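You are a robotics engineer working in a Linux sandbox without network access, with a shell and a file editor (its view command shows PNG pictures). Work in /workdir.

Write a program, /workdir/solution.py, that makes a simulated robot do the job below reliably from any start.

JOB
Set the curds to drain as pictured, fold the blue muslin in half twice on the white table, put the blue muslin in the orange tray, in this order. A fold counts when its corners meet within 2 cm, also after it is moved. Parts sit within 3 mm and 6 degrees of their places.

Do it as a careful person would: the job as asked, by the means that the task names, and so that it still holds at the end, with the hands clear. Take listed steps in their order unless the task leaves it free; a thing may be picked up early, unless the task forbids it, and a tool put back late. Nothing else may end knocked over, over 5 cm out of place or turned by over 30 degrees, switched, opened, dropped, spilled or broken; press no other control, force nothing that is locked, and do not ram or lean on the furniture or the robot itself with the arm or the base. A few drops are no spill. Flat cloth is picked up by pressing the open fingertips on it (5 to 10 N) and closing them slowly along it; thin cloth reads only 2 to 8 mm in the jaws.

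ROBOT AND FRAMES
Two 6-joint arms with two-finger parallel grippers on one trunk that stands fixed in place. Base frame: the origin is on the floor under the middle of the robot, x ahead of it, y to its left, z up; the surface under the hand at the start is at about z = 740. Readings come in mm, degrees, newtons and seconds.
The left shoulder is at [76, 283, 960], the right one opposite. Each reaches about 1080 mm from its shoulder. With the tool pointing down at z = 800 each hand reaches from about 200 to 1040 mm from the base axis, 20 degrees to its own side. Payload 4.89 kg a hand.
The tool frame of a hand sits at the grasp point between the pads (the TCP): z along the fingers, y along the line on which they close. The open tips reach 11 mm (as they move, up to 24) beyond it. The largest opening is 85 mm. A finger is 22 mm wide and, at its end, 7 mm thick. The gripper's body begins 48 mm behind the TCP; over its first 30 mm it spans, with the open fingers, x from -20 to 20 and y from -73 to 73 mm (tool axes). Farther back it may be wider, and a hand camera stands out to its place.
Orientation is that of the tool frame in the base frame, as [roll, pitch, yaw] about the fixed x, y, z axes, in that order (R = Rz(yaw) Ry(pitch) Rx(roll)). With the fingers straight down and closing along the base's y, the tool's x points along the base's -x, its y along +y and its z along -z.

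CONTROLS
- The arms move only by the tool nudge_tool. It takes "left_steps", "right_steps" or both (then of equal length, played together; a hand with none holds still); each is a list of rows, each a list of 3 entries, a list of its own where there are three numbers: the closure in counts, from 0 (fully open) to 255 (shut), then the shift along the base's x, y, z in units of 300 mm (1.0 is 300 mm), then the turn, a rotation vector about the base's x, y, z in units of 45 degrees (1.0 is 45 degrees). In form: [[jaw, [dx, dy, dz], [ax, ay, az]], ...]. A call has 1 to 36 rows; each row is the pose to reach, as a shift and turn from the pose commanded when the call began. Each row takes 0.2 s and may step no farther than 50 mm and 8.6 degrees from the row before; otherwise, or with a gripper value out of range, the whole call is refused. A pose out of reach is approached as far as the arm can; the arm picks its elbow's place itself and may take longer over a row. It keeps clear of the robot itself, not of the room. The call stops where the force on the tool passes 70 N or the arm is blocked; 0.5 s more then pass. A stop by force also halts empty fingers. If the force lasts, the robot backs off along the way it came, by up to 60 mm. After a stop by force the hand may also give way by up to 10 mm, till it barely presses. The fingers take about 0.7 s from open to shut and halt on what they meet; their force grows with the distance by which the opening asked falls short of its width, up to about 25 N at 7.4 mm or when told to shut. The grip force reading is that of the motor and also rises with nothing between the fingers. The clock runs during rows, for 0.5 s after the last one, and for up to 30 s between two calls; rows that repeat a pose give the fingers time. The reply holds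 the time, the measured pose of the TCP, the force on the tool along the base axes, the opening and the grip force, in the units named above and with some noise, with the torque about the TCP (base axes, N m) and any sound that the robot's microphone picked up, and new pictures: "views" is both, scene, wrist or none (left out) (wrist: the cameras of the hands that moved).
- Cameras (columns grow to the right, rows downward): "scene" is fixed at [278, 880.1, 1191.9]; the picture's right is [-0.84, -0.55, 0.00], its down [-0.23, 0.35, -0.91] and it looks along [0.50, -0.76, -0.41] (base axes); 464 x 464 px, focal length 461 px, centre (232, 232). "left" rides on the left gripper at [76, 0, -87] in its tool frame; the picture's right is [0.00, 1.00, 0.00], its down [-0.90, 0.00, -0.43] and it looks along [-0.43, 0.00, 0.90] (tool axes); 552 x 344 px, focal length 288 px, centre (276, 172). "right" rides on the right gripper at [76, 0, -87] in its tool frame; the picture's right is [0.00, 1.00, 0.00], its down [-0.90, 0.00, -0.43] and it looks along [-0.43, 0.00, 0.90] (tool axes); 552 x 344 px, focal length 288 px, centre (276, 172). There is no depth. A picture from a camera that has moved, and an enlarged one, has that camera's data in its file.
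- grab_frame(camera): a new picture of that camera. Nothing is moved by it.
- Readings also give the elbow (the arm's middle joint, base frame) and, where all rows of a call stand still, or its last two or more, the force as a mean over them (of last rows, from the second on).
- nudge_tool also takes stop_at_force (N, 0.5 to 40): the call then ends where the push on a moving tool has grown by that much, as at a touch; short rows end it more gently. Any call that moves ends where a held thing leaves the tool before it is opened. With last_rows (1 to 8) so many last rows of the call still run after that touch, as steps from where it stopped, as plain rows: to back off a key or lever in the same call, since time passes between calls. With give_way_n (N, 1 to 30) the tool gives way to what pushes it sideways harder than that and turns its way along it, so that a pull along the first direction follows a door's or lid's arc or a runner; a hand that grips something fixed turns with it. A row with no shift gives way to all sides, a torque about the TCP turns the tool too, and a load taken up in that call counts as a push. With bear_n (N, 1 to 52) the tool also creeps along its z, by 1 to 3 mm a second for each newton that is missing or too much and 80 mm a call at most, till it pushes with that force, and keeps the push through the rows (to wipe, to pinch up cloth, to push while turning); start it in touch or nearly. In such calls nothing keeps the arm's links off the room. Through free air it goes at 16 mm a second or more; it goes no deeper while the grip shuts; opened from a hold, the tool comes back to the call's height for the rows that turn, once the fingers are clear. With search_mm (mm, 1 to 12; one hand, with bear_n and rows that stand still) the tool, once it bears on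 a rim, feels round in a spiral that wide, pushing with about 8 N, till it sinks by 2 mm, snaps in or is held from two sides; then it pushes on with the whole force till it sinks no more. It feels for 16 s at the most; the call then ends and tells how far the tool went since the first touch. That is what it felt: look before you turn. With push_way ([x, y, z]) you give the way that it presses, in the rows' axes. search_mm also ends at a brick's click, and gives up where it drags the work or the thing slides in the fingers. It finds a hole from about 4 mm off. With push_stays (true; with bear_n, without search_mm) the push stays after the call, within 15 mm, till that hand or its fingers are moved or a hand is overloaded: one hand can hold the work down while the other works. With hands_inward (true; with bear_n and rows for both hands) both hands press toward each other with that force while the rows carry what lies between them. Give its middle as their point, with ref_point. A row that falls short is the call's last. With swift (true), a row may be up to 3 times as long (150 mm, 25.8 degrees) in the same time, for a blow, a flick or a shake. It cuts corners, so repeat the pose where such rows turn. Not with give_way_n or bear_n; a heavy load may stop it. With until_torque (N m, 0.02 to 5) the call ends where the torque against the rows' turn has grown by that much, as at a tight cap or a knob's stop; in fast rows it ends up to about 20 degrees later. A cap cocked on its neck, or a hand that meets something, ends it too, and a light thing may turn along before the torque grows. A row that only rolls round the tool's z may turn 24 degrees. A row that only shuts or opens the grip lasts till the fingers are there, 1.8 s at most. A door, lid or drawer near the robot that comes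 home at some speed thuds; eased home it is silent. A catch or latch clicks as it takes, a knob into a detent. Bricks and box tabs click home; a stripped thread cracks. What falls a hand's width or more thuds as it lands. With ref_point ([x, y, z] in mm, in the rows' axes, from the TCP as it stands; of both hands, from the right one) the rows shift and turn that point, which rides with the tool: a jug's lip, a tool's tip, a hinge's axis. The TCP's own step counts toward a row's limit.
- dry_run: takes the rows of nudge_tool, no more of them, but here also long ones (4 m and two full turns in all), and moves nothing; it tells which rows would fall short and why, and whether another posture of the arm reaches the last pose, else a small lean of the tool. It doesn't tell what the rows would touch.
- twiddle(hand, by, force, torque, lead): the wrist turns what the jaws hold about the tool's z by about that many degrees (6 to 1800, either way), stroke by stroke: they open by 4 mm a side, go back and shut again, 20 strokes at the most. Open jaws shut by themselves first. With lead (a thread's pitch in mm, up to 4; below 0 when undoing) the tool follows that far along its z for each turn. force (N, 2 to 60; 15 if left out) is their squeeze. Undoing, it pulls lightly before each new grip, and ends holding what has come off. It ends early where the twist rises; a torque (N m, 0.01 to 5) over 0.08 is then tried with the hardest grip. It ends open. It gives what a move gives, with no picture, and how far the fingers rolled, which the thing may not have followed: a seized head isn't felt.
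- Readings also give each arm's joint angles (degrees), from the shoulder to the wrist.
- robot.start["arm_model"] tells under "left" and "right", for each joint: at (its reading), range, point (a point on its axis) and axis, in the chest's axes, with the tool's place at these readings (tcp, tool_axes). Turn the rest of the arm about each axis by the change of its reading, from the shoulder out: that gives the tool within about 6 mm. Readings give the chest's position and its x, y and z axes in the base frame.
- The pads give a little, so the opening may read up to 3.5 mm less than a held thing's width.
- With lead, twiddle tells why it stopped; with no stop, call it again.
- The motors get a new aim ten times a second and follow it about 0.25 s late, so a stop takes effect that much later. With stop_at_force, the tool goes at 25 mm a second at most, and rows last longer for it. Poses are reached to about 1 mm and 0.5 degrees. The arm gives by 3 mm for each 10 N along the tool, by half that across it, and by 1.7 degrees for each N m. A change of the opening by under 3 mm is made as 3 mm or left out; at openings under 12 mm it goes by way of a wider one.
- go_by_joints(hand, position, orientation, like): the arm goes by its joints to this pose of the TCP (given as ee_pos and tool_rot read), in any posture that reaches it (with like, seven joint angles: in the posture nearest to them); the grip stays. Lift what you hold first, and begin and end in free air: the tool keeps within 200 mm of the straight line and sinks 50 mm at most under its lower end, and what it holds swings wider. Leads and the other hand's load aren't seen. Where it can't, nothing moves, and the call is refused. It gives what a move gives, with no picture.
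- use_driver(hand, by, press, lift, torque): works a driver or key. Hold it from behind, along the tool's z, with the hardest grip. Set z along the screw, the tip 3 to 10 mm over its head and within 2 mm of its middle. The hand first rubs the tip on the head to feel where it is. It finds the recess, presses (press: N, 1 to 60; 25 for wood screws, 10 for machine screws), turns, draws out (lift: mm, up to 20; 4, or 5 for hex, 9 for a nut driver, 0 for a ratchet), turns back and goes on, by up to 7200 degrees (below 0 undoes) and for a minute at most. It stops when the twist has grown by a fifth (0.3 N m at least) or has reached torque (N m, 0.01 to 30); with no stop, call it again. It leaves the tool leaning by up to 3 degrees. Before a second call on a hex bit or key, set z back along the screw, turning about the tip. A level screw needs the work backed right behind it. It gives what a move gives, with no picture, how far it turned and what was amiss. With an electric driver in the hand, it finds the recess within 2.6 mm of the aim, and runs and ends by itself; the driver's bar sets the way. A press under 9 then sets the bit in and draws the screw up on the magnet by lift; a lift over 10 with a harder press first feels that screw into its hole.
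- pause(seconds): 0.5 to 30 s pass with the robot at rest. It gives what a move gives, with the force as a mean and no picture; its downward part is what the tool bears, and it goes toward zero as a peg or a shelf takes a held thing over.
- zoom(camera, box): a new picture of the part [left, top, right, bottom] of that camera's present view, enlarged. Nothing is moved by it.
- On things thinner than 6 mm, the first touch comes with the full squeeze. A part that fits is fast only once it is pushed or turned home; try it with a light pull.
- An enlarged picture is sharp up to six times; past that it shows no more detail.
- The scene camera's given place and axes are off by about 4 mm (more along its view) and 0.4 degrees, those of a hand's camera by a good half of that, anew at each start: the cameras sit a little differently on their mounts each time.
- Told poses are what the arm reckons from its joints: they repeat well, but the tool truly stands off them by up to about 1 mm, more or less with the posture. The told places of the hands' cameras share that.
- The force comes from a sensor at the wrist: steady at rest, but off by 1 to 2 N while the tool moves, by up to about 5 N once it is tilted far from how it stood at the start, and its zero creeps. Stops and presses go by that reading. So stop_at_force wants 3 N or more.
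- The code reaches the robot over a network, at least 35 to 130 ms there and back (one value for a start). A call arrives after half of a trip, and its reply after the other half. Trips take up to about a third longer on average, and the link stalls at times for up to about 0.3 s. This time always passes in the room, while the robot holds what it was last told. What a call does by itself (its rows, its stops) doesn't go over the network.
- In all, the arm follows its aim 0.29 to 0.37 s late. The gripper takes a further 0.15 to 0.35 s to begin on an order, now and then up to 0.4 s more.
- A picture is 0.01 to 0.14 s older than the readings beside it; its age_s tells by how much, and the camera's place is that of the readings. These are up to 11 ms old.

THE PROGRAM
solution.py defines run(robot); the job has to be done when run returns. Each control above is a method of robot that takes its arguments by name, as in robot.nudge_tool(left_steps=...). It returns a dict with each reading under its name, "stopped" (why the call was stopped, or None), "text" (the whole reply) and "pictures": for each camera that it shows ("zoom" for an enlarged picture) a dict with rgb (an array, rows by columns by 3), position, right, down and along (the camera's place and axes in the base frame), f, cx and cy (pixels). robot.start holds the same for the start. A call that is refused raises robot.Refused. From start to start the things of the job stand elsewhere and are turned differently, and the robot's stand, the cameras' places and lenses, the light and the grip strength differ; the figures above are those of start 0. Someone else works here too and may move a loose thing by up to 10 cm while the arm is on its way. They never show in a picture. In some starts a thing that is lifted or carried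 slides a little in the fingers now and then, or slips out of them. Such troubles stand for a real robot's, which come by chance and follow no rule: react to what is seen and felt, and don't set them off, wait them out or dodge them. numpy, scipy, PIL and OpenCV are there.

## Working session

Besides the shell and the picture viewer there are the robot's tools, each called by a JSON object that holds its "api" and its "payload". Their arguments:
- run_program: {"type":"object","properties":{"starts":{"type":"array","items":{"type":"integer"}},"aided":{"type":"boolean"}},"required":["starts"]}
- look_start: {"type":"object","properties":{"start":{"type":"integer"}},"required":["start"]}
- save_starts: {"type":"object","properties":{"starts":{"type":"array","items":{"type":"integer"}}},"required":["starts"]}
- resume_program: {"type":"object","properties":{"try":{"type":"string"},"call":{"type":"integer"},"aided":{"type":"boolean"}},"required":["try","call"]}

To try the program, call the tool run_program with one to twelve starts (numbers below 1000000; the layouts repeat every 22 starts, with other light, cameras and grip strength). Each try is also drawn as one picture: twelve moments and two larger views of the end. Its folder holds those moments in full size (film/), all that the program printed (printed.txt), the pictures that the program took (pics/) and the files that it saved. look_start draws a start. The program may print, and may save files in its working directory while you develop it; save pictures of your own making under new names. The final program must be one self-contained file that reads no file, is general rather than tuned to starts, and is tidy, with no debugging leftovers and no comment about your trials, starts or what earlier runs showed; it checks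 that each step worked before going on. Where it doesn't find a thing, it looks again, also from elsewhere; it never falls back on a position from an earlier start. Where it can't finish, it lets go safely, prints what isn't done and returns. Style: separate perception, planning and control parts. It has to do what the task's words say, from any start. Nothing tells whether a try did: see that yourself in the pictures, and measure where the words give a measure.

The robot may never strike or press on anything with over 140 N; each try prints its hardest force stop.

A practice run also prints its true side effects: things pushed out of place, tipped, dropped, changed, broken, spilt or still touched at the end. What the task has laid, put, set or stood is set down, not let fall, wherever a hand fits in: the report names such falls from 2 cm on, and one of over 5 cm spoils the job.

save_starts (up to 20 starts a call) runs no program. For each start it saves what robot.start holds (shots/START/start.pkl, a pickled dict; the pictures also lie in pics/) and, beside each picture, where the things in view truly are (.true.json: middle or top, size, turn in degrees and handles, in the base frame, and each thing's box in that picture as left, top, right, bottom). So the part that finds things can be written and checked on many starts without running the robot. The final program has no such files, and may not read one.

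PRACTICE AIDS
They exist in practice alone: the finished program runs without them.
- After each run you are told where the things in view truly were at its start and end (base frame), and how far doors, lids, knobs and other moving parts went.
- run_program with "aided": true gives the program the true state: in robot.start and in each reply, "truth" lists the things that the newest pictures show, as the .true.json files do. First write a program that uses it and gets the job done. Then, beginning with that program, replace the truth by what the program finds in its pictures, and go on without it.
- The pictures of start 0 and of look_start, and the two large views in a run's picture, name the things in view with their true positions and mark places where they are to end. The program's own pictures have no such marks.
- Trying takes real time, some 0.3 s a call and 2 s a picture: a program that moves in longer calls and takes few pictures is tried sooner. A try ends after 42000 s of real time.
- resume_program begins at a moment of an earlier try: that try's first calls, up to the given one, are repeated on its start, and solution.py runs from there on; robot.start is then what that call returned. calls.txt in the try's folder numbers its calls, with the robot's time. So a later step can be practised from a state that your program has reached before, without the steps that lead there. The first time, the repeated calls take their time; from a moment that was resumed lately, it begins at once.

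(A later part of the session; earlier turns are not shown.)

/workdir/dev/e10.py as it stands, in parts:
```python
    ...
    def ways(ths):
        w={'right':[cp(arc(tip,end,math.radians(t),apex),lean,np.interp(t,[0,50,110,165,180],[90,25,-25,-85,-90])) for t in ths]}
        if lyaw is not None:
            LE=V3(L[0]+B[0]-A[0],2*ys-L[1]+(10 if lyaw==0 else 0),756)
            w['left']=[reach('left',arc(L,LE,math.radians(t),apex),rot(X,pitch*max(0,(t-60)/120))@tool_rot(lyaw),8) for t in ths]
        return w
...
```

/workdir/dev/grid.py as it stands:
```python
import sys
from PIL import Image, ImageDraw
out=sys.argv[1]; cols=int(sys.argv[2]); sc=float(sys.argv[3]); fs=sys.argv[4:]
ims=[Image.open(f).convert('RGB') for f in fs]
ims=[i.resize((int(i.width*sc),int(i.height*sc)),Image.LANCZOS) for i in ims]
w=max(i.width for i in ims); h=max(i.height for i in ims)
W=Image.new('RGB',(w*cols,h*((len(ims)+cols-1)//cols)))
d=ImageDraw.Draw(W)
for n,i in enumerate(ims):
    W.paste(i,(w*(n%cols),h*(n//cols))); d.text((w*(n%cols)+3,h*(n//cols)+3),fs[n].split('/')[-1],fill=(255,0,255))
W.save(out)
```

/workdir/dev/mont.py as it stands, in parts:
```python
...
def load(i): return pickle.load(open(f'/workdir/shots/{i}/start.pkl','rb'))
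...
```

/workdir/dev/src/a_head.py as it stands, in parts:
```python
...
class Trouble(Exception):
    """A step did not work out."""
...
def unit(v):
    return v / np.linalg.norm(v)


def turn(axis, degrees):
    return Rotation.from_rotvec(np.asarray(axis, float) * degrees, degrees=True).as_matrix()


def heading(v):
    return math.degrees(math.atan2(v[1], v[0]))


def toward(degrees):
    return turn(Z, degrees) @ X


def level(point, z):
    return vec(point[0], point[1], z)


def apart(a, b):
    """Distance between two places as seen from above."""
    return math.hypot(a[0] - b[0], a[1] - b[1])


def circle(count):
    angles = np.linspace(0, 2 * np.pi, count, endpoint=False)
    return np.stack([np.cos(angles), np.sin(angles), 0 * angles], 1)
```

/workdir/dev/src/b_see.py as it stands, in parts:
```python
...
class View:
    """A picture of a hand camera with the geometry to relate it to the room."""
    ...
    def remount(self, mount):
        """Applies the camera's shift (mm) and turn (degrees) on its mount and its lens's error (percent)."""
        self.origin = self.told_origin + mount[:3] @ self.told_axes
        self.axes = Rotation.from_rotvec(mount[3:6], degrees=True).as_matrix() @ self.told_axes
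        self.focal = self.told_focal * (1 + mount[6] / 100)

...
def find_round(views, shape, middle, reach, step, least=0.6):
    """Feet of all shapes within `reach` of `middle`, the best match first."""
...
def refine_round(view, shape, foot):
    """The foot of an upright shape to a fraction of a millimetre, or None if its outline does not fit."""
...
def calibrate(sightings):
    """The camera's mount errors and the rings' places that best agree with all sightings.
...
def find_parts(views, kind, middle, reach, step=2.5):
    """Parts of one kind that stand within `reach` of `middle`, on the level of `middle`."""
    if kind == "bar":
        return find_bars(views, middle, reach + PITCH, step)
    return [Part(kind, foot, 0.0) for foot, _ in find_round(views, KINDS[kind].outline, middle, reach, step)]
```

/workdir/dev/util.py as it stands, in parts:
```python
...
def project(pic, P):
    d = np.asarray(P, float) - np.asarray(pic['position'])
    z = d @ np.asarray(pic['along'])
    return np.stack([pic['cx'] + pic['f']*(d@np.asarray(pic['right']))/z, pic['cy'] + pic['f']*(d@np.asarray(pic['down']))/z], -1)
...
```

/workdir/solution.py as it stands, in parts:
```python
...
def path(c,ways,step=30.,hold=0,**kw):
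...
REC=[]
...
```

```bash
cd /workdir; cat > dev/src/d_plan.py <<'EOF'
# ------------------------------------------------------------------ planning

# A pose of the TCP, with the opening to reach there (None keeps the opening).
Pose = namedtuple("Pose", "position rotation opening", defaults=(None,))
Post = namedtuple("Post", "place radius top")
Grasp = namedtuple("Grasp", "pick_yaw place_yaw lean")
SIDE = {"left": 1, "right": -1}
HOVER = 125.0
FINGER_GAP = 6.0


def tool(yaw=0.0, lean=0.0):
    """Fingers down, leaning by `lean` toward the heading `yaw`; the camera is on the other side."""
    return turn(Z, yaw) @ turn(Y, -lean) @ np.diag([-1.0, 1.0, -1.0])


def tip_length(opening):
    """How far the fingertips reach beyond the TCP."""
    return math.sqrt(57.15 ** 2 - (opening / 2 - 4.8) ** 2) - 32.0


def spare_reach(hand, position, rotation):
    """By how much the arm could stretch farther than this pose needs."""
    wrist = position - 242.1 * rotation[:, 2] - vec(60, 420 * SIDE[hand], 960)
    swing = math.atan2(wrist[1], wrist[0]) + SIDE[hand] * math.asin(min(1.0, 134 / math.hypot(*wrist[:2])))
    normal = vec(-math.sin(swing), math.cos(swing), 0)
    forearm_end = wrist - 100 * unit(np.cross(rotation[:, 2], normal))
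    return 817 - np.linalg.norm(forearm_end - normal * (forearm_end @ normal))


def grip_pose(kind, foot, yaw, lean, opening=None):
    """The pose in which the pads lie on a part of this kind that stands at `foot`."""
    spec, rotation = KINDS[kind], tool(yaw, lean)
    rise = spec.pads - spec.tips - 11 * math.sin(math.radians(lean))
    depth = tip_length(spec.width) - rise / math.cos(math.radians(lean))
    return Pose(foot + spec.pads * Z - depth * rotation[:, 2], rotation, opening)


def posts_of(part):
    """A part as upright cylinders that the hand must keep clear of."""
    foot = part.foot
    if part.kind == "bar":
        return [Post(foot + toward(part.direction) * along, 18.0, foot[2] + 12) for along in np.linspace(-94, 94, 13)]
    if part.kind == "follower":
        return [Post(foot, 25.0, foot[2] + 5), Post(foot, 12.0, foot[2] + 20), Post(foot, 7.0, foot[2] + 60)]
    spec = KINDS[part.kind]
    return [Post(foot, spec.width / 2, foot[2] + (20 if part.kind == "weight" else 60))]


def clearance(pose, opening, posts):
    """The least gap between the posts and a hand that is lowered into the pose."""
    tip, half = tip_length(opening), opening / 2
    points = [(x, side * y, z) for x in (-11, 0, 11) for side in (-1, 1)
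              for y, z in ((half, tip), (half + 8, tip), (half + 18, tip - 30), (min(half + 38, 75), tip - 45))]
    points += [(x, y, -78) for x in (55, 77, 99) for y in (-22, 0, 22)]
    points = pose.position + np.array(points) @ pose.rotation.T
    gaps = [np.maximum(np.hypot(*(points - post.place)[:, :2].T) - post.radius, points[:, 2] - post.top).min()
            for post in posts]
    return min(gaps, default=100.0)


def choose_grasp(part, goal, posts):
    """The hand's yaw for picking and placing and its lean, the same for both, so that the part stays upright."""
    spec = KINDS[part.kind]

    def cost(foot, yaw, lean, rise, opening):
        pose = grip_pose(part.kind, foot, yaw, lean)
        if spare_reach("left", pose.position + rise * Z, pose.rotation) < 6:
            return math.inf
        return 12 * max(0.0, 8 - clearance(pose, opening, posts)) + 0.1 * abs(yaw)

    def yaws(thing):
        if part.kind != "bar":
            return np.arange(-90, 91, 10.0)
        return [yaw for yaw in thing.direction + 180 * np.arange(-2, 3) if abs(yaw) < 125]

    options = []
    for lean in np.arange(0, 36, 3.0):
        pick = min((cost(part.foot, yaw, lean, HOVER, spec.width + 2 * FINGER_GAP), yaw) for yaw in yaws(part))
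        place = min((cost(goal.foot, yaw, lean, 75.0, spec.width + 8), yaw) for yaw in yaws(goal))
        options.append((pick[0] + place[0] + 0.6 * lean, Grasp(pick[1], place[1], lean)))
    total, grasp = min(options)
    if total == math.inf:
        raise Trouble(f"the {part.kind} is out of reach")
    return grasp


def carry_height(part, goal, posts):
    """The lowest level on which the part's foot passes over everything on its way."""
    reach = 106.0 if part.kind == "bar" else 45.0
    way = np.linspace(part.foot, goal.foot, 25)
    tops = [post.top for post in posts if min(apart(point, post.place) for point in way) < post.radius + reach]
    return max(tops + [KINDS[part.kind].entry]) + 16


EOF
cat > dev/src/e_control.py <<'EOF'
# ------------------------------------------------------------------- control

def counts(opening):
    return float(np.clip((85.1 - opening) * 3.0, 0, 255))


class Hands:
    """Moves the two hands through poses and takes pictures with their cameras."""

    def __init__(self, robot):
        self.robot = robot
        self.state = robot.start
        self.asked = {hand: self.opening(hand) for hand in SIDE}
        self.mount = {hand: np.zeros(7) for hand in SIDE}

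    def pose(self, hand):
        rotation = Rotation.from_euler("xyz", self.state[hand + "_tool_rot"], degrees=True).as_matrix()
        return Pose(np.array(self.state[hand + "_ee_pos"], float), rotation)

    def opening(self, hand):
        return self.state[hand + "_grip_width"]

    def fill_in(self, ways, step):
        """Cuts the hands' ways into rows that are short enough and take the same time for both hands."""
        rows = {hand: [self.pose(hand)._replace(opening=self.asked[hand])] for hand in ways}
        for targets in zip(*ways.values()):
            legs = [(rows[hand][-1], target) for hand, target in zip(ways, targets)]
            turns = [Rotation.from_matrix(b.rotation @ a.rotation.T).as_rotvec(degrees=True) for a, b in legs]
            count = max([1] + [math.ceil(np.linalg.norm(b.position - a.position) / step - 0.05) for a, b in legs]
                        + [math.ceil(np.linalg.norm(spin) / 8) for spin in turns])
            for hand, (a, b), spin in zip(ways, legs, turns):
                opening = a.opening if b.opening is None else b.opening
                rows[hand] += [Pose(a.position + (b.position - a.position) * k, turn(spin, k) @ a.rotation,
                                    a.opening + (opening - a.opening) * k) for k in np.arange(1, count + 1) / count]
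        return {hand: poses[1:] for hand, poses in rows.items()}

    def send(self, rows, **options):
        steps = {}
        for hand, poses in rows.items():
            now = self.pose(hand)
            steps[hand + "_steps"] = [
                [round(counts(pose.opening)), ((pose.position - now.position) / 300).tolist(),
                 (Rotation.from_matrix(pose.rotation @ now.rotation.T).as_rotvec(degrees=True) / 45).tolist()]
                for pose in poses]
            self.asked[hand] = poses[-1].opening
        self.state = self.robot.nudge_tool(**steps, **options)
        return self.state["stopped"]

    def attempt(self, ways, step=45.0, hold=0, **options):
        """Runs the hands through their ways. Returns why they were stopped, or None."""
        rows = {hand: poses + poses[-1:] * hold for hand, poses in self.fill_in(ways, step).items()}
        total = len(next(iter(rows.values())))
        size = math.ceil(total / math.ceil(total / 36))
        for first in range(0, total, size):
            part = {hand: poses[first:first + size] for hand, poses in rows.items()}
            stopped = self.send(part, **options)
            if stopped:
                return stopped
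            for hand, poses in part.items():
                if np.linalg.norm(self.pose(hand).position - poses[-1].position) > 9 and "bear_n" not in options:
                    return f"the {hand} hand fell short"
        return None

    def move(self, ways, step=45.0, hold=0):
        """Runs the hands through their ways, which have to be free."""
        stopped = self.attempt(ways, step, hold)
        if stopped:
            raise Trouble(stopped)

    def set_opening(self, hand, opening):
        return self.attempt({hand: [self.pose(hand)._replace(opening=opening)]}, hold=1)

    def shift(self, hand, by, step=45.0):
        pose = self.pose(hand)
        self.move({hand: [Pose(pose.position + by, pose.rotation)]}, step)

    def look(self, hand):
        picture = self.robot.grab_frame(camera=hand)["pictures"][hand]
        return View(picture, self.opening(hand), self.mount[hand])

    def enlarge(self, hand, view, points):
        """An enlarged picture of the part of the present view that holds the points."""
        size = vec(*view.rgb.shape[1::-1])
        pixels = view.project(points)
        half = size / 2 * np.clip(((np.ptp(pixels, axis=0) + 16) / size).max(), 1 / 6, 1)
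        middle = np.clip((pixels.min(0) + pixels.max(0)) / 2, half, size - half)
        box = [int(value) for value in (*(middle - half), *(middle + half))]
        picture = self.robot.zoom(camera=hand, box=box)["pictures"]["zoom"]
        return View(picture, self.opening(hand), self.mount[hand])


EOF
cat > dev/src/f_press.py <<'EOF'
# ------------------------------------------------------- the job: curd press

def hull(shape, foot):
    rim = foot + circle(8) * (shape.radius + 5)
    return np.vstack([rim + shape.low * Z, rim + shape.high * Z])


class Press:
    """Builds the curd press with the left hand: moulds, followers, bar, weights."""

    SURVEY = ((vec(780, 400, 1035), -90), (vec(780, 230, 1035), -90), (vec(780, 250, 1035), 90))
    AREA = (vec(830, 250, TABLE), 290.0)

    def __init__(self, hands):
        self.hands = hands
        self.rings = {}
        self.loose = []
        self.placed = []

    def view_from(self, position, rotation):
        self.hands.move({"left": [Pose(position, rotation, 85.0)]}, hold=1)
        return self.hands.look("left")

    def measure(self, view, shape, foot):
        return refine_round(self.hands.enlarge("left", view, hull(shape, foot)), shape, foot)

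    def survey(self):
        here = self.hands.pose("left")
        self.hands.move({"left": [Pose(level(here.position, max(here.position[2], 950)), here.rotation)]})
        return [self.view_from(position, tool(yaw)) for position, yaw in self.SURVEY]

    def locate_rings(self, views):
        """Finds the plate's rings and, by seeing them from three sides, the camera's true place."""
        rough = {}
        for colour in COLOURS:
            for foot, _ in find_round(views[1:2], RING[colour], *self.AREA, 2.5, 0.4)[:1]:
                rough[colour] = foot
        middle = np.mean(list(rough.values()), axis=0)
        sightings = []
        for yaw, back, z in ((90, -25, 900), (0, 45, 930), (-90, -25, 900)):
            view = self.view_from(level(middle - toward(yaw) * back, z), tool(yaw))
            for colour in COLOURS:
                for foot, _ in find_round([view], RING[colour], middle, 140, 2.0)[:1]:
                    close = self.hands.enlarge("left", view, hull(RING[colour], foot))
                    foot = refine_round(close, RING[colour], foot)
                    if foot is not None:
                        sightings.append((close, colour, foot))
        self.hands.mount["left"], self.rings = calibrate(sightings)

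    def take_stock(self, views):
        for view in views:
            view.remount(self.hands.mount["left"])
        self.loose = [part for kind in KINDS for part in find_parts(views, kind, *self.AREA)
                      if all(apart(part.foot, ring) > 45 for ring in self.rings.values())]

    def goals(self):
        """Every part's place, in the order of the leaflet."""
        rings = self.rings
        row = sorted(rings.values(), key=lambda ring: -ring[0])
        for colour in COLOURS:
            yield Part(colour + " mould", level(rings[colour], KINDS[colour + " mould"].seat), 0.0)
        for ring in row:
            yield Part("follower", level(ring, KINDS["follower"].seat), 0.0)
        yield Part("bar", level(row[1], KINDS["bar"].seat), heading(row[0] - row[2]))
        for ring in row:
            yield Part("weight", level(ring, KINDS["weight"].seat), 0.0)

    def posts(self, part):
        plate = [Post(ring, 34.0, TABLE + 18) for ring in self.rings.values()]
        return plate + [post for other in self.loose + self.placed if other is not part for post in posts_of(other)]

    def sharpen(self, view, part):
        if part.kind != "bar":
            foot = self.measure(view, KINDS[part.kind].outline, part.foot)
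            return None if foot is None else part._replace(foot=foot)
        holes = [self.measure(view, BAR_HOLE, part.foot + toward(part.direction) * PITCH * k) for k in (-1, 0, 1)]
        if any(hole is None for hole in holes):
            return None
        return Part("bar", holes[1], heading(holes[2] - holes[0]))

    def fit(self, goal):
        hands, kind, spec = self.hands, goal.kind, KINDS[goal.kind]
        part = max((p for p in self.loose if p.kind == kind), key=lambda p: p.foot[0])
        posts = self.posts(part)
        grasp = choose_grasp(part, goal, posts)
        wide = spec.width + 2 * FINGER_GAP
        hover = grip_pose(kind, part.foot + (HOVER + (30 if kind == "bar" else 0)) * Z, grasp.pick_yaw, grasp.lean)
        here = hands.pose("left")
        hands.move({"left": [Pose(level(hover.position, max(hover.position[2], 900)), hover.rotation, 85.0), hover]}, hold=1)
        view = hands.look("left")
        seen = min(find_parts([view], kind, part.foot, 130), key=lambda p: apart(p.foot, part.foot))
        print("PART", kind, part.foot, seen.foot, grasp)
        self.loose = [p for p in self.loose if p is not part]
        part = self.sharpen(view, seen)
        print("SHARP", part)
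        if kind == "bar":
            grasp = choose_grasp(part, goal, posts)
        pick = grip_pose(kind, part.foot, grasp.pick_yaw, grasp.lean, wide)
        hands.move({"left": [pick._replace(position=pick.position + 60 * Z), pick._replace(position=pick.position + 34 * Z)]})
        print("DOWN", hands.attempt({"left": [pick]}, 5.0, stop_at_force=6))
        hands.set_opening("left", spec.width - 10)
        self.inhand("gripped", part, pick)
        height = carry_height(part, goal, posts)
        hands.attempt({"left": [grip_pose(kind, level(part.foot, height), grasp.pick_yaw, grasp.lean)]}, 30.0)
        self.inhand("lifted", part, pick)
        hands.attempt({"left": [grip_pose(kind, level(goal.foot, height), grasp.place_yaw, grasp.lean)]}, 30.0, hold=1)
        self.inhand("over", part, pick)
        hands.attempt({"left": [grip_pose(kind, level(goal.foot, spec.entry + 8), grasp.place_yaw, grasp.lean)]}, 20.0, hold=1)
        seat = grip_pose(kind, goal.foot, grasp.place_yaw, grasp.lean)
        print("PUSH", hands.attempt({"left": [seat._replace(position=seat.position - 10 * Z)]}, 2.0, stop_at_force=8))
        print("DEPTH", kind, hands.pose("left").position - seat.position, hands.state["left_force"])
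        self.inhand("seated", part, pick)
        hands.set_opening("left", spec.width + 8)
        hands.shift("left", 90 * Z)
        self.placed.append(goal)
        hands.look("left")

    def inhand(self, tag, part, pick):
        view = self.hands.look("left")
        KEEP(tag + " " + part.kind, view, self.hands, (part.foot - pick.position) @ pick.rotation, Z @ pick.rotation)

    def build(self):
        views = self.survey()
        self.locate_rings(views)
        self.take_stock(views)
        print("RINGS", self.rings, self.hands.mount["left"])
        for goal in self.goals():
            self.fit(goal)


EOF
cat > dev/src/z_dev.py <<'EOF'
import pickle, traceback
np.set_printoptions(precision=1, suppress=True, linewidth=200)
LOG = open('log.txt', 'w'); REC = []; TRUTH = [None]
def print(*a):
    LOG.write(' '.join(str(x) for x in a) + '\n'); LOG.flush()
def KEEP(tag, view, hands, *more):
    REC.append(dict(tag=tag, pic=dict(rgb=view.rgb.astype(np.uint8), position=view.told_origin, right=view.told_axes[0], down=view.told_axes[1], along=view.told_axes[2], f=view.told_focal, cx=view.centre[0], cy=view.centre[1]), opening=view.opening, mount=dict(hands.mount), pose={h: tuple(hands.pose(h)[:2]) for h in SIDE}, truth=TRUTH[0], more=more))
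    print('KEEP', len(REC) - 1, tag)
class Spy:
    def __init__(s, robot):
        s.robot = robot; s.start = robot.start; s.Refused = robot.Refused; s.known = []; s.n = 0; s.cloth = None; s.see(robot.start, True)
    def see(s, r, quiet=False):
        T = r.get('truth') or []
        if T: TRUTH[0] = T
        for t in T:
            if t['name'] == 'blue muslin':
                C = np.array(t['own_corners'])
                if s.cloth is None or np.abs(C - s.cloth).max() > 3:
                    s.cloth = C; print('   CLOTH', C.astype(int).tolist(), t['top_z'], t['lies_open'])
            elif 'centre' in t:
                key = (t['name'], t['centre'], t['tilt'])
                if key not in s.known:
                    s.known.append(key)
                    if not quiet: print('   T', t['name'], [int(x) for x in t['centre']], t['yaw'], 'tilt', t['tilt'])
    def __getattr__(s, name):
        def call(**kw):
            r = getattr(s.robot, name)(**kw); s.n += 1
            if name in ('nudge_tool', 'pause'):
                for h in ('left', 'right'):
                    if h + '_steps' in kw:
                        print('#%d' % s.n, r['time'], h, r[h + '_ee_pos'], r[h + '_tool_rot'], 'F', r[h + '_force'], 'w', r[h + '_grip_width'], r[h + '_grasp_force'], (r['stopped'] or '')[:60], r.get('sound', ''))
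            s.see(r); return r
        return call
_run = run
def run(robot):
    try: _run(Spy(robot))
    except Exception: print(traceback.format_exc())
    pickle.dump(REC, open('rec.pkl', 'wb'))
EOF
cat > dev/src/y_run.py <<'EOF'
def run(robot):
    Press(Hands(robot)).build()
EOF
cat > dev/mk.sh <<'EOF'
cd /workdir; cat dev/src/[a-y]_*.py > solution.py; [ "$1" = final ] || cat dev/src/z_dev.py >> solution.py; python3 -m py_compile solution.py
EOF
sh dev/mk.sh
cat > dev/a7.py <<'EOF'
import sys; sys.path.insert(0,'/workdir/dev')
from util import *
exec(''.join(open(f).read() for f in sorted(glob.glob('/workdir/dev/src/[a-x]_*.py'))))
np.set_printoptions(precision=1,suppress=True,linewidth=180)
NM={'green curd mould':'green mould','yellow curd mould':'yellow mould','red curd mould':'red mould','stemmed follower':'follower','ring weight':'weight','pressing bar':'bar'}
for s in range(16):
    T=json.load(open('/workdir/shots/%d/pics/000_scene.true.json'%s))['things']
    P=Press(None); P.rings={c:vec(759+86*k,105,740) for k,c in enumerate(COLOURS)}
    P.loose=[Part(NM[t['name']],level(t['centre'],740),t['yaw']) for t in T if t['name'] in NM]; line=''
    for g in P.goals():
        c=[p for p in P.loose if p.kind==g.kind]
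        if not c: continue
        part=max(c,key=lambda p:p.foot[0]); posts=P.posts(part); G=choose_grasp(part,g,posts); w=KINDS[g.kind].width
        line+=' |%d,%d,%d c%d/%d'%(*G,min(99,clearance(grip_pose(g.kind,part.foot,G[0],G[2]),w+12,posts)),clearance(grip_pose(g.kind,g.foot,G[1],G[2]),w+8,posts))
        P.loose=[p for p in P.loose if p is not part]; P.placed.append(g)
    print(s,line)
EOF
time python3 dev/a7.py
```

```text
0  |0,0,0 c15/20 |0,0,3 c17/20 |0,0,6 c53/20 |0,0,9 c33/15 |0,0,0 c46/15 |0,0,0 c30/15 |-73,0,0 c83/7 |0,0,9 c61/7 |0,0,0 c61/7 |0,0,0 c99/7
1  |0,0,0 c16/8 |0,0,3 c18/20 |-40,0,6 c14/20 |0,0,9 c39/15 |0,0,0 c34/15 |0,0,0 c32/15 |88,0,0 c74/7 |0,0,9 c68/7 |0,0,0 c54/7 |0,0,0 c99/7
2  |0,0,0 c15/20 |0,0,3 c18/20 |0,0,6 c42/20 |0,0,9 c33/15 |0,0,0 c42/15 |0,0,0 c39/15 |-84,0,0 c28/7 |0,0,9 c59/7 |0,0,0 c46/7 |0,0,0 c99/7
3  |0,0,0 c15/8 |0,0,3 c20/20 |-20,0,6 c8/20 |0,0,18 c40/15 |0,0,0 c45/15 |0,0,0 c39/15 |-85,0,0 c84/7 |0,0,9 c67/7 |0,0,0 c57/7 |0,0,0 c99/7
4  |0,0,0 c15/9 |0,0,6 c15/20 |-30,0,6 c11/20 |0,0,9 c54/15 |0,0,0 c47/15 |0,0,0 c72/15 |-76,0,0 c98/7 |0,0,9 c68/7 |0,0,0 c15/7 |0,0,0 c99/7
5  |0,0,0 c15/8 |0,0,9 c15/20 |-30,0,6 c10/20 |0,0,9 c34/15 |0,0,0 c39/15 |0,0,0 c64/15 |85,0,0 c99/7 |0,0,9 c53/7 |0,0,0 c30/7 |0,0,0 c99/7
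6  |0,0,0 c15/10 |0,0,6 c15/20 |0,0,6 c8/20 |0,0,9 c46/15 |0,0,0 c35/15 |0,0,0 c48/15 |-87,0,0 c84/7 |0,0,9 c59/7 |0,0,0 c53/7 |0,0,0 c99/7
7  |0,0,0 c34/20 |0,0,3 c30/20 |0,0,6 c22/20 |0,0,15 c46/15 |0,0,0 c34/15 |0,0,0 c37/15 |87,0,0 c48/7 |0,0,9 c25/7 |0,0,0 c77/7 |0,0,0 c99/7
8  |0,0,0 c18/20 |0,0,3 c15/20 |0,0,6 c11/20 |0,0,9 c40/15 |0,0,0 c40/15 |0,0,0 c45/15 |87,0,0 c73/7 |0,0,9 c47/7 |0,0,0 c32/7 |0,0,0 c99/7
9  |0,0,0 c29/20 |0,0,9 c15/20 |0,0,6 c31/20 |0,0,9 c40/15 |0,0,0 c37/15 |0,0,0 c44/15 |80,0,0 c86/7 |0,0,9 c17/7 |0,0,0 c44/7 |0,0,0 c99/7
10  |0,0,0 c15/20 |0,0,6 c15/20 |0,0,6 c11/20 |0,0,9 c42/15 |0,0,0 c44/15 |0,0,0 c33/15 |89,0,0 c82/7 |0,0,9 c68/7 |0,0,0 c34/7 |0,0,0 c99/7
11  |0,0,0 c15/20 |0,0,3 c15/20 |0,0,6 c13/20 |0,0,9 c53/15 |0,0,0 c47/15 |0,0,0 c28/15 |77,0,0 c69/7 |0,0,9 c68/7 |0,0,0 c31/7 |0,0,0 c99/7
12  |0,0,0 c15/8 |0,0,3 c25/20 |-30,0,6 c8/20 |0,0,9 c40/15 |0,0,0 c47/15 |0,0,0 c46/15 |-81,0,0 c78/7 |0,0,9 c37/7 |0,0,0 c83/7 |0,0,0 c99/7
13  |0,0,0 c28/20 |0,0,21 c49/19 |0,0,6 c38/20 |0,0,9 c33/15 |0,0,0 c10/15 |0,0,0 c40/15 |78,0,0 c57/7 |0,0,9 c47/7 |0,0,0 c44/7 |0,0,0 c99/7
14  |0,0,0 c18/20 |0,0,0 c18/20 |0,0,6 c11/20 |0,0,9 c50/15 |0,0,0 c22/15 |0,0,0 c22/15 |88,0,0 c59/7 |0,0,9 c68/7 |0,0,0 c38/7 |0,0,0 c99/7
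15  |0,0,0 c15/20 |0,0,0 c15/20 |0,0,6 c11/20 |0,0,9 c51/15 |0,0,0 c28/15 |0,0,0 c30/15 |-85,0,0 c84/7 |0,0,9 c44/7 |0,0,0 c56/7 |0,0,0 c99/7
real	0m20.741s
user	0m20.857s
sys	0m0.060s
```

{"api": "run_program", "payload": {"starts": [0,3,5,6,7,8,9,13], "aided": true}}

```text
start 0: the program ran to its end; ended at 221 s after 194 calls; force stops 0; side effects: none; picture: runs/018_start0/film.png
truly, at the start (base frame, mm): green curd mould middle [851.0, 190.0, 770.0], turned -96.0 degrees; stemmed follower middle [787.0, 323.0, 770.0], turned -85.0 degrees; ring weight middle [772.0, 421.0, 750.0], turned -90.0 degrees; yellow curd mould middle [937.0, 199.0, 770.0], turned -91.0 degrees; stemmed follower middle [772.0, 215.0, 770.0], turned -78.0 degrees; ring weight middle [865.0, 404.0, 750.0], turned -60.0 degrees; red curd mould middle [652.0, 107.0, 770.0], turned -90.0 degrees; stemmed follower middle [888.0, 331.0, 770.0], turned -89.0 degrees; ring weight middle [954.0, 401.0, 750.0], turned -82.0 degrees; pressing bar middle [679.0, 297.0, 746.0], turned -73.0 degrees; blue muslin middle [836.0, -121.0, 740.0], its own corners [[681.0, 38.0, 741.0], [678.0, -265.0, 741.0], [982.0, -273.0, 741.0], [984.0, 29.0, 742.0]], 100% lying open; white table top [950.0, -70.0, 740.0], turned -90.0 degrees; cloth tray top [800.0, -436.0, 744.0], turned -72.0 degrees; orange tray middle [800.0, -436.0, 755.0], turned -72.0 degrees
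truly, at the end (base frame, mm): green curd mould middle [759.0, 105.0, 778.0], turned -96.0 degrees; stemmed follower middle [845.0, 104.0, 822.0], turned -83.0 degrees; ring weight middle [760.0, 105.0, 833.0], turned -90.0 degrees; yellow curd mould middle [845.0, 104.0, 778.0], turned -89.0 degrees; stemmed follower middle [759.0, 105.0, 822.0], turned -77.0 degrees; ring weight middle [860.0, 354.0, 750.0], turned -55.0 degrees; red curd mould middle [931.0, 106.0, 778.0], turned -90.0 degrees; stemmed follower middle [931.0, 106.0, 822.0], turned -89.0 degrees; ring weight middle [931.0, 105.0, 833.0], turned -79.0 degrees; pressing bar middle [846.0, 105.0, 817.0], turned 0.0 degrees; blue muslin middle [836.0, -121.0, 740.0], its own corners [[681.0, 38.0, 741.0], [678.0, -265.0, 741.0], [982.0, -273.0, 741.0], [984.0, 29.0, 742.0]], 100% lying open; white table top [950.0, -70.0, 740.0], turned -90.0 degrees; cloth tray top [800.0, -436.0, 744.0], turned -72.0 degrees; leaflet middle [1096.0, 175.0, 873.0], turned -92.0 degrees; orange tray middle [800.0, -436.0, 755.0], turned -72.0 degrees

start 3: the program ran to its end; ended at 23 s after 22 calls; force stops 0; side effects: none; picture: runs/018_start3/film.png
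truly, at the start (base frame, mm): green curd mould middle [847.0, 181.0, 770.0], turned -78.0 degrees; stemmed follower middle [749.0, 284.0, 770.0], turned -84.0 degrees; ring weight middle [766.0, 387.0, 750.0], turned -63.0 degrees; yellow curd mould middle [938.0, 202.0, 770.0], turned -104.0 degrees; stemmed follower middle [874.0, 311.0, 770.0], turned -86.0 degrees; ring weight middle [855.0, 408.0, 750.0], turned -119.0 degrees; red curd mould middle [752.0, 192.0, 770.0], turned -90.0 degrees; stemmed follower middle [1021.0, 283.0, 770.0], turned -80.0 degrees; ring weight middle [956.0, 383.0, 750.0], turned -77.0 degrees; pressing bar middle [682.0, 245.0, 746.0], turned -85.0 degrees; blue muslin middle [836.0, -121.0, 740.0], its own corners [[681.0, 38.0, 741.0], [678.0, -265.0, 741.0], [982.0, -273.0, 741.0], [984.0, 29.0, 742.0]], 100% lying open; white table top [950.0, -70.0, 740.0], turned -90.0 degrees; cloth tray top [867.0, -447.0, 744.0], turned -114.0 degrees; old wedge middle [717.0, 764.0, 752.0], turned 10.0 degrees; mustard portion middle [600.0, 765.0, 752.0], turned -90.0 degrees
truly, at the end (base frame, mm): green curd mould middle [847.0, 181.0, 770.0], turned -78.0 degrees; stemmed follower middle [749.0, 284.0, 770.0], turned -84.0 degrees; ring weight middle [766.0, 387.0, 750.0], turned -63.0 degrees; yellow curd mould middle [938.0, 202.0, 770.0], turned -104.0 degrees; stemmed follower middle [874.0, 311.0, 770.0], turned -86.0 degrees; ring weight middle [855.0, 408.0, 750.0], turned -119.0 degrees; red curd mould middle [752.0, 192.0, 770.0], turned -90.0 degrees; stemmed follower middle [1021.0, 283.0, 770.0], turned -80.0 degrees; ring weight middle [956.0, 383.0, 750.0], turned -77.0 degrees; pressing bar middle [682.0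, 245.0, 746.0], turned -85.0 degrees; blue muslin middle [836.0, -121.0, 740.0], its own corners [[681.0, 38.0, 741.0], [678.0, -265.0, 741.0], [982.0, -273.0, 741.0], [984.0, 29.0, 742.0]], 100% lying open; white table top [950.0, -70.0, 740.0], turned -90.0 degrees; cloth tray top [867.0, -447.0, 744.0], turned -114.0 degrees; leaflet middle [1113.0, -7.0, 873.0], turned -86.0 degrees

start 5: the program ran to its end; ended at 229 s after 194 calls; force stops 0; side effects: none; picture: runs/018_start5/film.png
truly, at the start (base frame, mm): green curd mould middle [851.0, 174.0, 770.0], turned -85.0 degrees; stemmed follower middle [766.0, 305.0, 770.0], turned -88.0 degrees; ring weight middle [817.0, 431.0, 750.0], turned -87.0 degrees; yellow curd mould middle [956.0, 181.0, 770.0], turned -68.0 degrees; stemmed follower middle [853.0, 277.0, 770.0], turned -88.0 degrees; ring weight middle [877.0, 357.0, 750.0], turned -95.0 degrees; red curd mould middle [756.0, 189.0, 770.0], turned -116.0 degrees; stemmed follower middle [937.0, 280.0, 770.0], turned -80.0 degrees; ring weight middle [957.0, 356.0, 750.0], turned -86.0 degrees; pressing bar middle [651.0, 303.0, 746.0], turned -95.0 degrees; blue muslin middle [836.0, -121.0, 740.0], its own corners [[681.0, 38.0, 741.0], [678.0, -265.0, 741.0], [982.0, -273.0, 741.0], [984.0, 29.0, 742.0]], 100% lying open; white table top [950.0, -70.0, 740.0], turned -90.0 degrees; cloth tray top [883.0, -441.0, 744.0], turned -122.0 degrees; orange tray middle [883.0, -441.0, 755.0], turned -122.0 degrees
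truly, at the end (base frame, mm): green curd mould middle [760.0, 105.0, 778.0], turned -85.0 degrees; stemmed follower middle [760.0, 105.0, 822.0], turned -88.0 degrees; ring weight middle [760.0, 105.0, 833.0], turned -87.0 degrees; yellow curd mould middle [846.0, 105.0, 778.0], turned -68.0 degrees; stemmed follower middle [846.0, 105.0, 822.0], turned -88.0 degrees; ring weight middle [846.0, 105.0, 833.0], turned -95.0 degrees; red curd mould middle [931.0, 106.0, 778.0], turned -86.0 degrees; stemmed follower middle [932.0, 105.0, 822.0], turned -80.0 degrees; ring weight middle [932.0, 106.0, 833.0], turned -86.0 degrees; pressing bar middle [846.0, 105.0, 817.0], turned 180.0 degrees; blue muslin middle [836.0, -121.0, 740.0], its own corners [[681.0, 38.0, 741.0], [678.0, -265.0, 741.0], [982.0, -273.0, 741.0], [984.0, 29.0, 742.0]], 100% lying open; white table top [950.0, -70.0, 740.0], turned -90.0 degrees; cloth tray top [883.0, -441.0, 744.0], turned -122.0 degrees; leaflet middle [1123.0, 143.0, 873.0], turned -90.0 degrees; orange tray middle [883.0, -441.0, 755.0], turned -122.0 degrees

start 6: the program ran to its end; ended at 10 s after 6 calls; force stops 0; side effects: none; picture: runs/018_start6/film.png
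truly, at the start (base frame, mm): green curd mould middle [840.0, 195.0, 770.0], turned -87.0 degrees; stemmed follower middle [778.0, 302.0, 770.0], turned -106.0 degrees; ring weight middle [783.0, 402.0, 750.0], turned -92.0 degrees; yellow curd mould middle [949.0, 184.0, 770.0], turned -100.0 degrees; stemmed follower middle [878.0, 339.0, 770.0], turned -91.0 degrees; ring weight middle [867.0, 416.0, 750.0], turned -71.0 degrees; red curd mould middle [761.0, 195.0, 770.0], turned -80.0 degrees; stemmed follower middle [938.0, 259.0, 770.0], turned -90.0 degrees; ring weight middle [962.0, 377.0, 750.0], turned -114.0 degrees; pressing bar middle [661.0, 225.0, 746.0], turned -87.0 degrees; blue muslin middle [836.0, -121.0, 740.0], its own corners [[681.0, 38.0, 741.0], [678.0, -265.0, 741.0], [982.0, -273.0, 741.0], [984.0, 29.0, 742.0]], 100% lying open; white table top [950.0, -70.0, 740.0], turned -90.0 degrees; cloth tray top [820.0, -440.0, 744.0], turned -105.0 degrees; mustard portion middle [600.0, 765.0, 752.0], turned -90.0 degrees
truly, at the end (base frame, mm): green curd mould middle [840.0, 195.0, 770.0], turned -87.0 degrees; stemmed follower middle [778.0, 302.0, 770.0], turned -106.0 degrees; ring weight middle [783.0, 402.0, 750.0], turned -92.0 degrees; yellow curd mould middle [949.0, 184.0, 770.0], turned -100.0 degrees; stemmed follower middle [878.0, 339.0, 770.0], turned -91.0 degrees; ring weight middle [867.0, 416.0, 750.0], turned -71.0 degrees; red curd mould middle [761.0, 195.0, 770.0], turned -80.0 degrees; stemmed follower middle [938.0, 259.0, 770.0], turned -90.0 degrees; ring weight middle [962.0, 377.0, 750.0], turned -114.0 degrees; pressing bar middle [661.0, 225.0, 746.0], turned -87.0 degrees; blue muslin middle [836.0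, -121.0, 740.0], its own corners [[681.0, 38.0, 741.0], [678.0, -265.0, 741.0], [982.0, -273.0, 741.0], [984.0, 29.0, 742.0]], 100% lying open; white table top [950.0, -70.0, 740.0], turned -90.0 degrees; cloth tray top [820.0, -440.0, 744.0], turned -105.0 degrees; leaflet middle [1117.0, 188.0, 873.0], turned -94.0 degrees

start 7: the program ran to its end; ended at 10 s after 6 calls; force stops 0; side effects: none; picture: runs/018_start7/film.png
truly, at the start (base frame, mm): green curd mould middle [847.0, 216.0, 770.0], turned -88.0 degrees; stemmed follower middle [755.0, 280.0, 770.0], turned -100.0 degrees; ring weight middle [864.0, 441.0, 750.0], turned -77.0 degrees; yellow curd mould middle [936.0, 212.0, 770.0], turned -105.0 degrees; stemmed follower middle [857.0, 341.0, 770.0], turned -81.0 degrees; ring weight middle [756.0, 361.0, 750.0], turned -81.0 degrees; red curd mould middle [660.0, 95.0, 770.0], turned -75.0 degrees; stemmed follower middle [1011.0, 325.0, 770.0], turned -99.0 degrees; ring weight middle [921.0, 378.0, 750.0], turned -90.0 degrees; pressing bar middle [686.0, 258.0, 746.0], turned -93.0 degrees; blue muslin middle [836.0, -121.0, 740.0], its own corners [[681.0, 38.0, 741.0], [678.0, -265.0, 741.0], [982.0, -273.0, 741.0], [984.0, 29.0, 742.0]], 100% lying open; white table top [950.0, -70.0, 740.0], turned -90.0 degrees; cloth tray top [937.0, -432.0, 744.0], turned -76.0 degrees
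truly, at the end (base frame, mm): green curd mould middle [847.0, 216.0, 770.0], turned -88.0 degrees; stemmed follower middle [755.0, 280.0, 770.0], turned -100.0 degrees; ring weight middle [864.0, 441.0, 750.0], turned -77.0 degrees; yellow curd mould middle [936.0, 212.0, 770.0], turned -105.0 degrees; stemmed follower middle [857.0, 341.0, 770.0], turned -81.0 degrees; ring weight middle [756.0, 361.0, 750.0], turned -81.0 degrees; red curd mould middle [660.0, 95.0, 770.0], turned -75.0 degrees; stemmed follower middle [1011.0, 325.0, 770.0], turned -99.0 degrees; ring weight middle [921.0, 378.0, 750.0], turned -90.0 degrees; pressing bar middle [686.0, 258.0, 746.0], turned -93.0 degrees; blue muslin middle [836.0, -121.0, 740.0], its own corners [[681.0, 38.0, 741.0], [678.0, -265.0, 741.0], [982.0, -273.0, 741.0], [984.0, 29.0, 742.0]], 100% lying open; white table top [950.0, -70.0, 740.0], turned -90.0 degrees; cloth tray top [937.0, -432.0, 744.0], turned -76.0 degrees

start 8: the program ran to its end; ended at 22 s after 20 calls; force stops 0; side effects: none; picture: runs/018_start8/film.png
truly, at the start (base frame, mm): green curd mould middle [840.0, 215.0, 770.0], turned -90.0 degrees; stemmed follower middle [771.0, 309.0, 770.0], turned -79.0 degrees; ring weight middle [791.0, 405.0, 750.0], turned -107.0 degrees; yellow curd mould middle [938.0, 185.0, 770.0], turned -110.0 degrees; stemmed follower middle [854.0, 304.0, 770.0], turned -89.0 degrees; ring weight middle [855.0, 388.0, 750.0], turned -91.0 degrees; red curd mould middle [752.0, 208.0, 770.0], turned -106.0 degrees; stemmed follower middle [962.0, 296.0, 770.0], turned -91.0 degrees; ring weight middle [929.0, 385.0, 750.0], turned -115.0 degrees; pressing bar middle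 [666.0, 274.0, 746.0], turned -93.0 degrees; blue muslin middle [836.0, -121.0, 740.0], its own corners [[681.0, 38.0, 741.0], [678.0, -265.0, 741.0], [982.0, -273.0, 741.0], [984.0, 29.0, 742.0]], 100% lying open; white table top [950.0, -70.0, 740.0], turned -90.0 degrees; cloth tray top [786.0, -426.0, 744.0], turned -103.0 degrees; old wedge middle [717.0, 764.0, 752.0], turned 10.0 degrees
truly, at the end (base frame, mm): green curd mould middle [840.0, 215.0, 770.0], turned -90.0 degrees; stemmed follower middle [771.0, 309.0, 770.0], turned -79.0 degrees; ring weight middle [791.0, 405.0, 750.0], turned -107.0 degrees; yellow curd mould middle [938.0, 185.0, 770.0], turned -110.0 degrees; stemmed follower middle [854.0, 304.0, 770.0], turned -89.0 degrees; ring weight middle [855.0, 388.0, 750.0], turned -91.0 degrees; red curd mould middle [752.0, 208.0, 770.0], turned -106.0 degrees; stemmed follower middle [962.0, 296.0, 770.0], turned -91.0 degrees; ring weight middle [929.0, 385.0, 750.0], turned -115.0 degrees; pressing bar middle [666.0, 274.0, 746.0], turned -93.0 degrees; blue muslin middle [836.0, -121.0, 740.0], its own corners [[681.0, 38.0, 741.0], [678.0, -265.0, 741.0], [982.0, -273.0, 741.0], [984.0, 29.0, 742.0]], 100% lying open; white table top [950.0, -70.0, 740.0], turned -90.0 degrees; cloth tray top [786.0, -426.0, 744.0], turned -103.0 degrees; leaflet middle [1145.0, 155.0, 873.0], turned -79.0 degrees

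start 9: the program ran to its end; ended at 10 s after 6 calls; force stops 0; side effects: none; picture: runs/018_start9/film.png
truly, at the start (base frame, mm): green curd mould middle [847.0, 211.0, 770.0], turned -101.0 degrees; stemmed follower middle [758.0, 229.0, 770.0], turned -94.0 degrees; ring weight middle [883.0, 439.0, 750.0], turned -85.0 degrees; yellow curd mould middle [959.0, 184.0, 770.0], turned -78.0 degrees; stemmed follower middle [819.0, 326.0, 770.0], turned -100.0 degrees; ring weight middle [807.0, 405.0, 750.0], turned -82.0 degrees; red curd mould middle [663.0, 91.0, 770.0], turned -89.0 degrees; stemmed follower middle [960.0, 285.0, 770.0], turned -85.0 degrees; ring weight middle [920.0, 363.0, 750.0], turned -70.0 degrees; pressing bar middle [657.0, 274.0, 746.0], turned -100.0 degrees; blue muslin middle [836.0, -121.0, 740.0], its own corners [[681.0, 38.0, 741.0], [678.0, -265.0, 741.0], [982.0, -273.0, 741.0], [984.0, 29.0, 742.0]], 100% lying open; white table top [950.0, -70.0, 740.0], turned -90.0 degrees; cloth tray top [873.0, -448.0, 744.0], turned -76.0 degrees; mustard portion middle [600.0, 765.0, 752.0], turned -90.0 degrees
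truly, at the end (base frame, mm): green curd mould middle [847.0, 211.0, 770.0], turned -101.0 degrees; stemmed follower middle [758.0, 229.0, 770.0], turned -94.0 degrees; ring weight middle [883.0, 439.0, 750.0], turned -85.0 degrees; yellow curd mould middle [959.0, 184.0, 770.0], turned -78.0 degrees; stemmed follower middle [819.0, 326.0, 770.0], turned -100.0 degrees; ring weight middle [807.0, 405.0, 750.0], turned -82.0 degrees; red curd mould middle [663.0, 91.0, 770.0], turned -89.0 degrees; stemmed follower middle [960.0, 285.0, 770.0], turned -85.0 degrees; ring weight middle [920.0, 363.0, 750.0], turned -70.0 degrees; pressing bar middle [657.0, 274.0, 746.0], turned -100.0 degrees; blue muslin middle [836.0, -121.0, 740.0], its own corners [[681.0, 38.0, 741.0], [678.0, -265.0, 741.0], [982.0, -273.0, 741.0], [984.0, 29.0, 742.0]], 100% lying open; white table top [950.0, -70.0, 740.0], turned -90.0 degrees; cloth tray top [873.0, -448.0, 744.0], turned -76.0 degrees; leaflet middle [1154.0, 117.0, 873.0], turned -85.0 degrees

start 13: the program ran to its end; ended at 12 s after 6 calls; force stops 0; side effects: none; picture: runs/018_start13/film.png
truly, at the start (base frame, mm): green curd mould middle [863.0, 210.0, 770.0], turned -93.0 degrees; stemmed follower middle [773.0, 195.0, 770.0], turned -102.0 degrees; ring weight middle [778.0, 380.0, 750.0], turned -79.0 degrees; yellow curd mould middle [1019.0, 203.0, 770.0], turned -104.0 degrees; stemmed follower middle [769.0, 297.0, 770.0], turned -74.0 degrees; ring weight middle [854.0, 363.0, 750.0], turned -82.0 degrees; red curd mould middle [677.0, 89.0, 770.0], turned -66.0 degrees; stemmed follower middle [941.0, 294.0, 770.0], turned -71.0 degrees; ring weight middle [929.0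, 369.0, 750.0], turned -117.0 degrees; pressing bar middle [678.0, 314.0, 746.0], turned -102.0 degrees; blue muslin middle [836.0, -121.0, 740.0], its own corners [[681.0, 38.0, 741.0], [678.0, -265.0, 741.0], [982.0, -273.0, 741.0], [984.0, 29.0, 742.0]], 100% lying open; white table top [950.0, -70.0, 740.0], turned -90.0 degrees; cloth tray top [816.0, -449.0, 744.0], turned -85.0 degrees; orange tray middle [816.0, -449.0, 755.0], turned -85.0 degrees
truly, at the end (base frame, mm): green curd mould middle [863.0, 210.0, 770.0], turned -93.0 degrees; stemmed follower middle [773.0, 195.0, 770.0], turned -102.0 degrees; ring weight middle [778.0, 380.0, 750.0], turned -79.0 degrees; yellow curd mould middle [1019.0, 203.0, 770.0], turned -104.0 degrees; stemmed follower middle [769.0, 297.0, 770.0], turned -74.0 degrees; ring weight middle [854.0, 363.0, 750.0], turned -82.0 degrees; red curd mould middle [677.0, 89.0, 770.0], turned -66.0 degrees; stemmed follower middle [941.0, 294.0, 770.0], turned -71.0 degrees; ring weight middle [929.0, 369.0, 750.0], turned -117.0 degrees; pressing bar middle [678.0, 314.0, 746.0], turned -102.0 degrees; blue muslin middle [836.0, -121.0, 740.0], its own corners [[681.0, 38.0, 741.0], [678.0, -265.0, 741.0], [982.0, -273.0, 741.0], [984.0, 29.0, 742.0]], 100% lying open; white table top [950.0, -70.0, 740.0], turned -90.0 degrees; cloth tray top [816.0, -449.0, 744.0], turned -85.0 degrees; orange tray middle [816.0, -449.0, 755.0], turned -85.0 degrees
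```

```bash
cd /workdir; for s in 3 6 7 8 9 13; do echo == $s; tail -n 7 runs/018_start$s/log.txt | cut -c1-200 | grep -v '^ *\^\|^    '; done; grep -h 'DEPTH\|PUSH\|DOWN' runs/018_start5/log.txt | cut -c1-120 | grep -v 'DOWN None' | head -24; grep -n -A22 'PART weight' runs/018_start0/log.txt | sed -n 24,48p | cut -c1-160
```

```text
== 3
  File "solution.py", line 585, in build
  File "solution.py", line 540, in fit
ValueError: max() iterable argument is empty

== 6
  File "solution.py", line 478, in view_from
  File "solution.py", line 434, in move
<run_path>.Trouble: the left hand fell short

== 7
  File "solution.py", line 478, in view_from
  File "solution.py", line 434, in move
<run_path>.Trouble: the left hand fell short

== 8
  File "solution.py", line 505, in locate_rings
  File "solution.py", line 250, in calibrate
<run_path>.Trouble: the rings on the plate could not be measured

== 9
  File "solution.py", line 478, in view_from
  File "solution.py", line 434, in move
<run_path>.Trouble: the left hand fell short

== 13
  File "solution.py", line 478, in view_from
  File "solution.py", line 434, in move
<run_path>.Trouble: the left hand fell short

PUSH stopped in row 13 (left hand): the force on the tool changed by as much as was asked; the commanded pose now lies o
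DEPTH green mould [ 0.2 -0.4  2.7] [-0.8, 0.0, 0.4]
PUSH stopped in row 14 (left hand): the force on the tool changed by as much as was asked; the commanded pose now lies o
DEPTH yellow mould [0.3 0.1 2.7] [0.8, -0.4, 0.2]
PUSH stopped in row 14 (left hand): the force on the tool changed by as much as was asked; the commanded pose now lies o
DEPTH red mould [-0.2  0.3  1.5] [1.0, 0.0, 1.3]
PUSH stopped in row 15 (left hand): the force on the tool changed by as much as was asked; the commanded pose now lies o
DEPTH follower [0.1 0.4 1.4] [0.6, -0.2, 1.0]
PUSH stopped in row 15 (left hand): the force on the tool changed by as much as was asked; the commanded pose now lies o
DEPTH follower [0.4 0.2 1. ] [0.1, 0.9, 1.6]
PUSH stopped in row 16 (left hand): the force on the tool changed by as much as was asked; the commanded pose now lies o
DEPTH follower [0.2 0.1 0.6] [-0.5, -0.1, 1.3]
PUSH stopped in row 28 (left hand): the force on the tool changed by as much as was asked; the commanded pose now lies o
DEPTH bar [ 0.2 -0.4  0.2] [-0.4, -0.1, 2.3]
PUSH stopped in row 23 (left hand): the force on the tool changed by as much as was asked; the commanded pose now lies o
DEPTH weight [ 0.5  0.3 -0.3] [0.4, 0.0, 1.3]
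PUSH stopped in row 23 (left hand): the force on the tool changed by as much as was asked; the commanded pose now lies o
DEPTH weight [ 0.1  0.3 -0.4] [0.4, 0.1, 0.8]
PUSH stopped in row 22 (left hand): the force on the tool changed by as much as was asked; the commanded pose now lies o
DEPTH weight [0.3 0.6 0.4] [0.0, 0.1, 1.1]
--
203:PART weight [865. 405. 740.] [865. 405. 740.] Grasp(pick_yaw=np.float64(0.0), place_yaw=np.float64(0.0), lean=np.float64(0.0))
204-SHARP Part(kind='weight', foot=array([864. , 404.9, 740. ]), direction=0.0)
205-#164 183.0 left [864.5, 404.8, 799.9] [179.9, 0.1, -179.8] F [-0.6, 0.0, 0.9] w 54.3 0.1  
206-#165 185.1 left [863.8, 404.1, 765.4] [179.9, 0.0, 179.7] F [-0.8, 0.9, 0.7] w 54.3 0.2  
207-DOWN None
208-#166 186.6 left [863.2, 404.7, 765.6] [179.9, 0.0, 179.7] F [-0.1, -0.7, 0.1] w 41.6 21.9  
209-   T ring weight [865, 405, 750] -60.0 tilt 0
210-KEEP 32 gripped weight
211-#168 188.3 left [864.8, 405.2, 893.0] [-179.7, 0.3, -179.8] F [-0.2, 1.1, -1.7] w 41.6 22.6  
212-   T ring weight [867, 405, 877] -60.0 tilt 0
213-   T ring weight [867, 405, 877] -60.0 tilt 1
214-KEEP 33 lifted weight
215-#170 190.9 left [843.8, 104.9, 893.3] [179.7, 0.0, 179.7] F [-0.7, 1.3, 0.3] w 32.3 0.0 stopped in row 11 (left hand): the held thing left the tool; 
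216-   T stemmed follower [845, 104, 822] -83.0 tilt 0
217-   T yellow curd mould [845, 104, 778] -89.0 tilt 0
218-   T ring weight [860, 354, 750] -55.0 tilt 0
219-KEEP 34 over weight
220-#172 192.0 left [844.6, 105.0, 884.3] [179.7, 0.0, 179.7] F [-0.6, 0.4, 0.6] w 32.3 0.1  
221-#173 197.3 left [844.4, 105.6, 839.3] [-179.9, 0.3, -179.8] F [-0.7, 0.3, 0.1] w 32.3 0.0  
222-PUSH None
223-DEPTH weight [ 0.1  0.2 -9.5] [-0.7, 0.3, 0.1]
224-KEEP 35 seated weight
225-#175 198.8 left [844.5, 105.6, 839.3] [-179.6, -0.2, -179.8] F [-0.6, 0.9, -0.4] w 50.4 0.1  
--
```

```bash
cd /workdir; grep -h 'RINGS' runs/018_start{0,3,5}/log.txt | cut -c1-260; cat runs/018_start8/calls.txt | cut -c1-90 | head -24; ls runs/018_start8/pics | grep png | tr '\n' ' '; python3 dev/grid.py dev/g.png 4 0.55 $(ls runs/018_start8/pics/*.png | tail -n 12) $(ls runs/018_start3/pics/*.png | tail -n 12)
```

```text
RINGS {'green': array([758.3, 105.1, 740. ]), 'yellow': array([844.3, 105.4, 740. ]), 'red': array([930.3, 105.8, 740. ])} [ 0.5 -1.4  2.4  0.2 -0.1  0.1 -0.4]
RINGS {'yellow': array([ 2532.5, -5063.2,   740. ]), 'green': array([ 2614. , -5035.6,   740. ]), 'red': array([ 2695.4, -5008. ,   740. ])} [ -19.4  -51.   255.4    0.1    9.4 -171.6  475.8]
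RINGS {'green': array([759.1, 105.3, 740. ]), 'yellow': array([845.1, 105.6, 740. ]), 'red': array([931.1, 105.8, 740. ])} [-0.6 -2.3 -0.3 -0.3 -0.   0.1 -0.9]
1 1.5 s nudge_tool
2 4.8 s nudge_tool
3 4.8 s grab_frame
4 6.7 s nudge_tool
5 6.7 s grab_frame
6 12.2 s nudge_tool
7 12.3 s grab_frame
8 14.1 s nudge_tool
9 14.2 s grab_frame
10 14.3 s zoom
11 14.4 s zoom
12 17.8 s nudge_tool
13 17.8 s grab_frame
14 17.9 s zoom
15 18.1 s zoom
16 18.2 s zoom
17 21.6 s nudge_tool
18 21.6 s grab_frame
19 21.8 s zoom
20 21.9 s zoom
000_left.png 000_right.png 000_scene.png 003_left.png 006_left.png 009_left.png 011_left.png 012_zoom.png 013_zoom.png 016_left.png 017_zoom.png 018_zoom.png 019_zoom.png 021_left.png 022_zoom.png 023_zoom.png 
```

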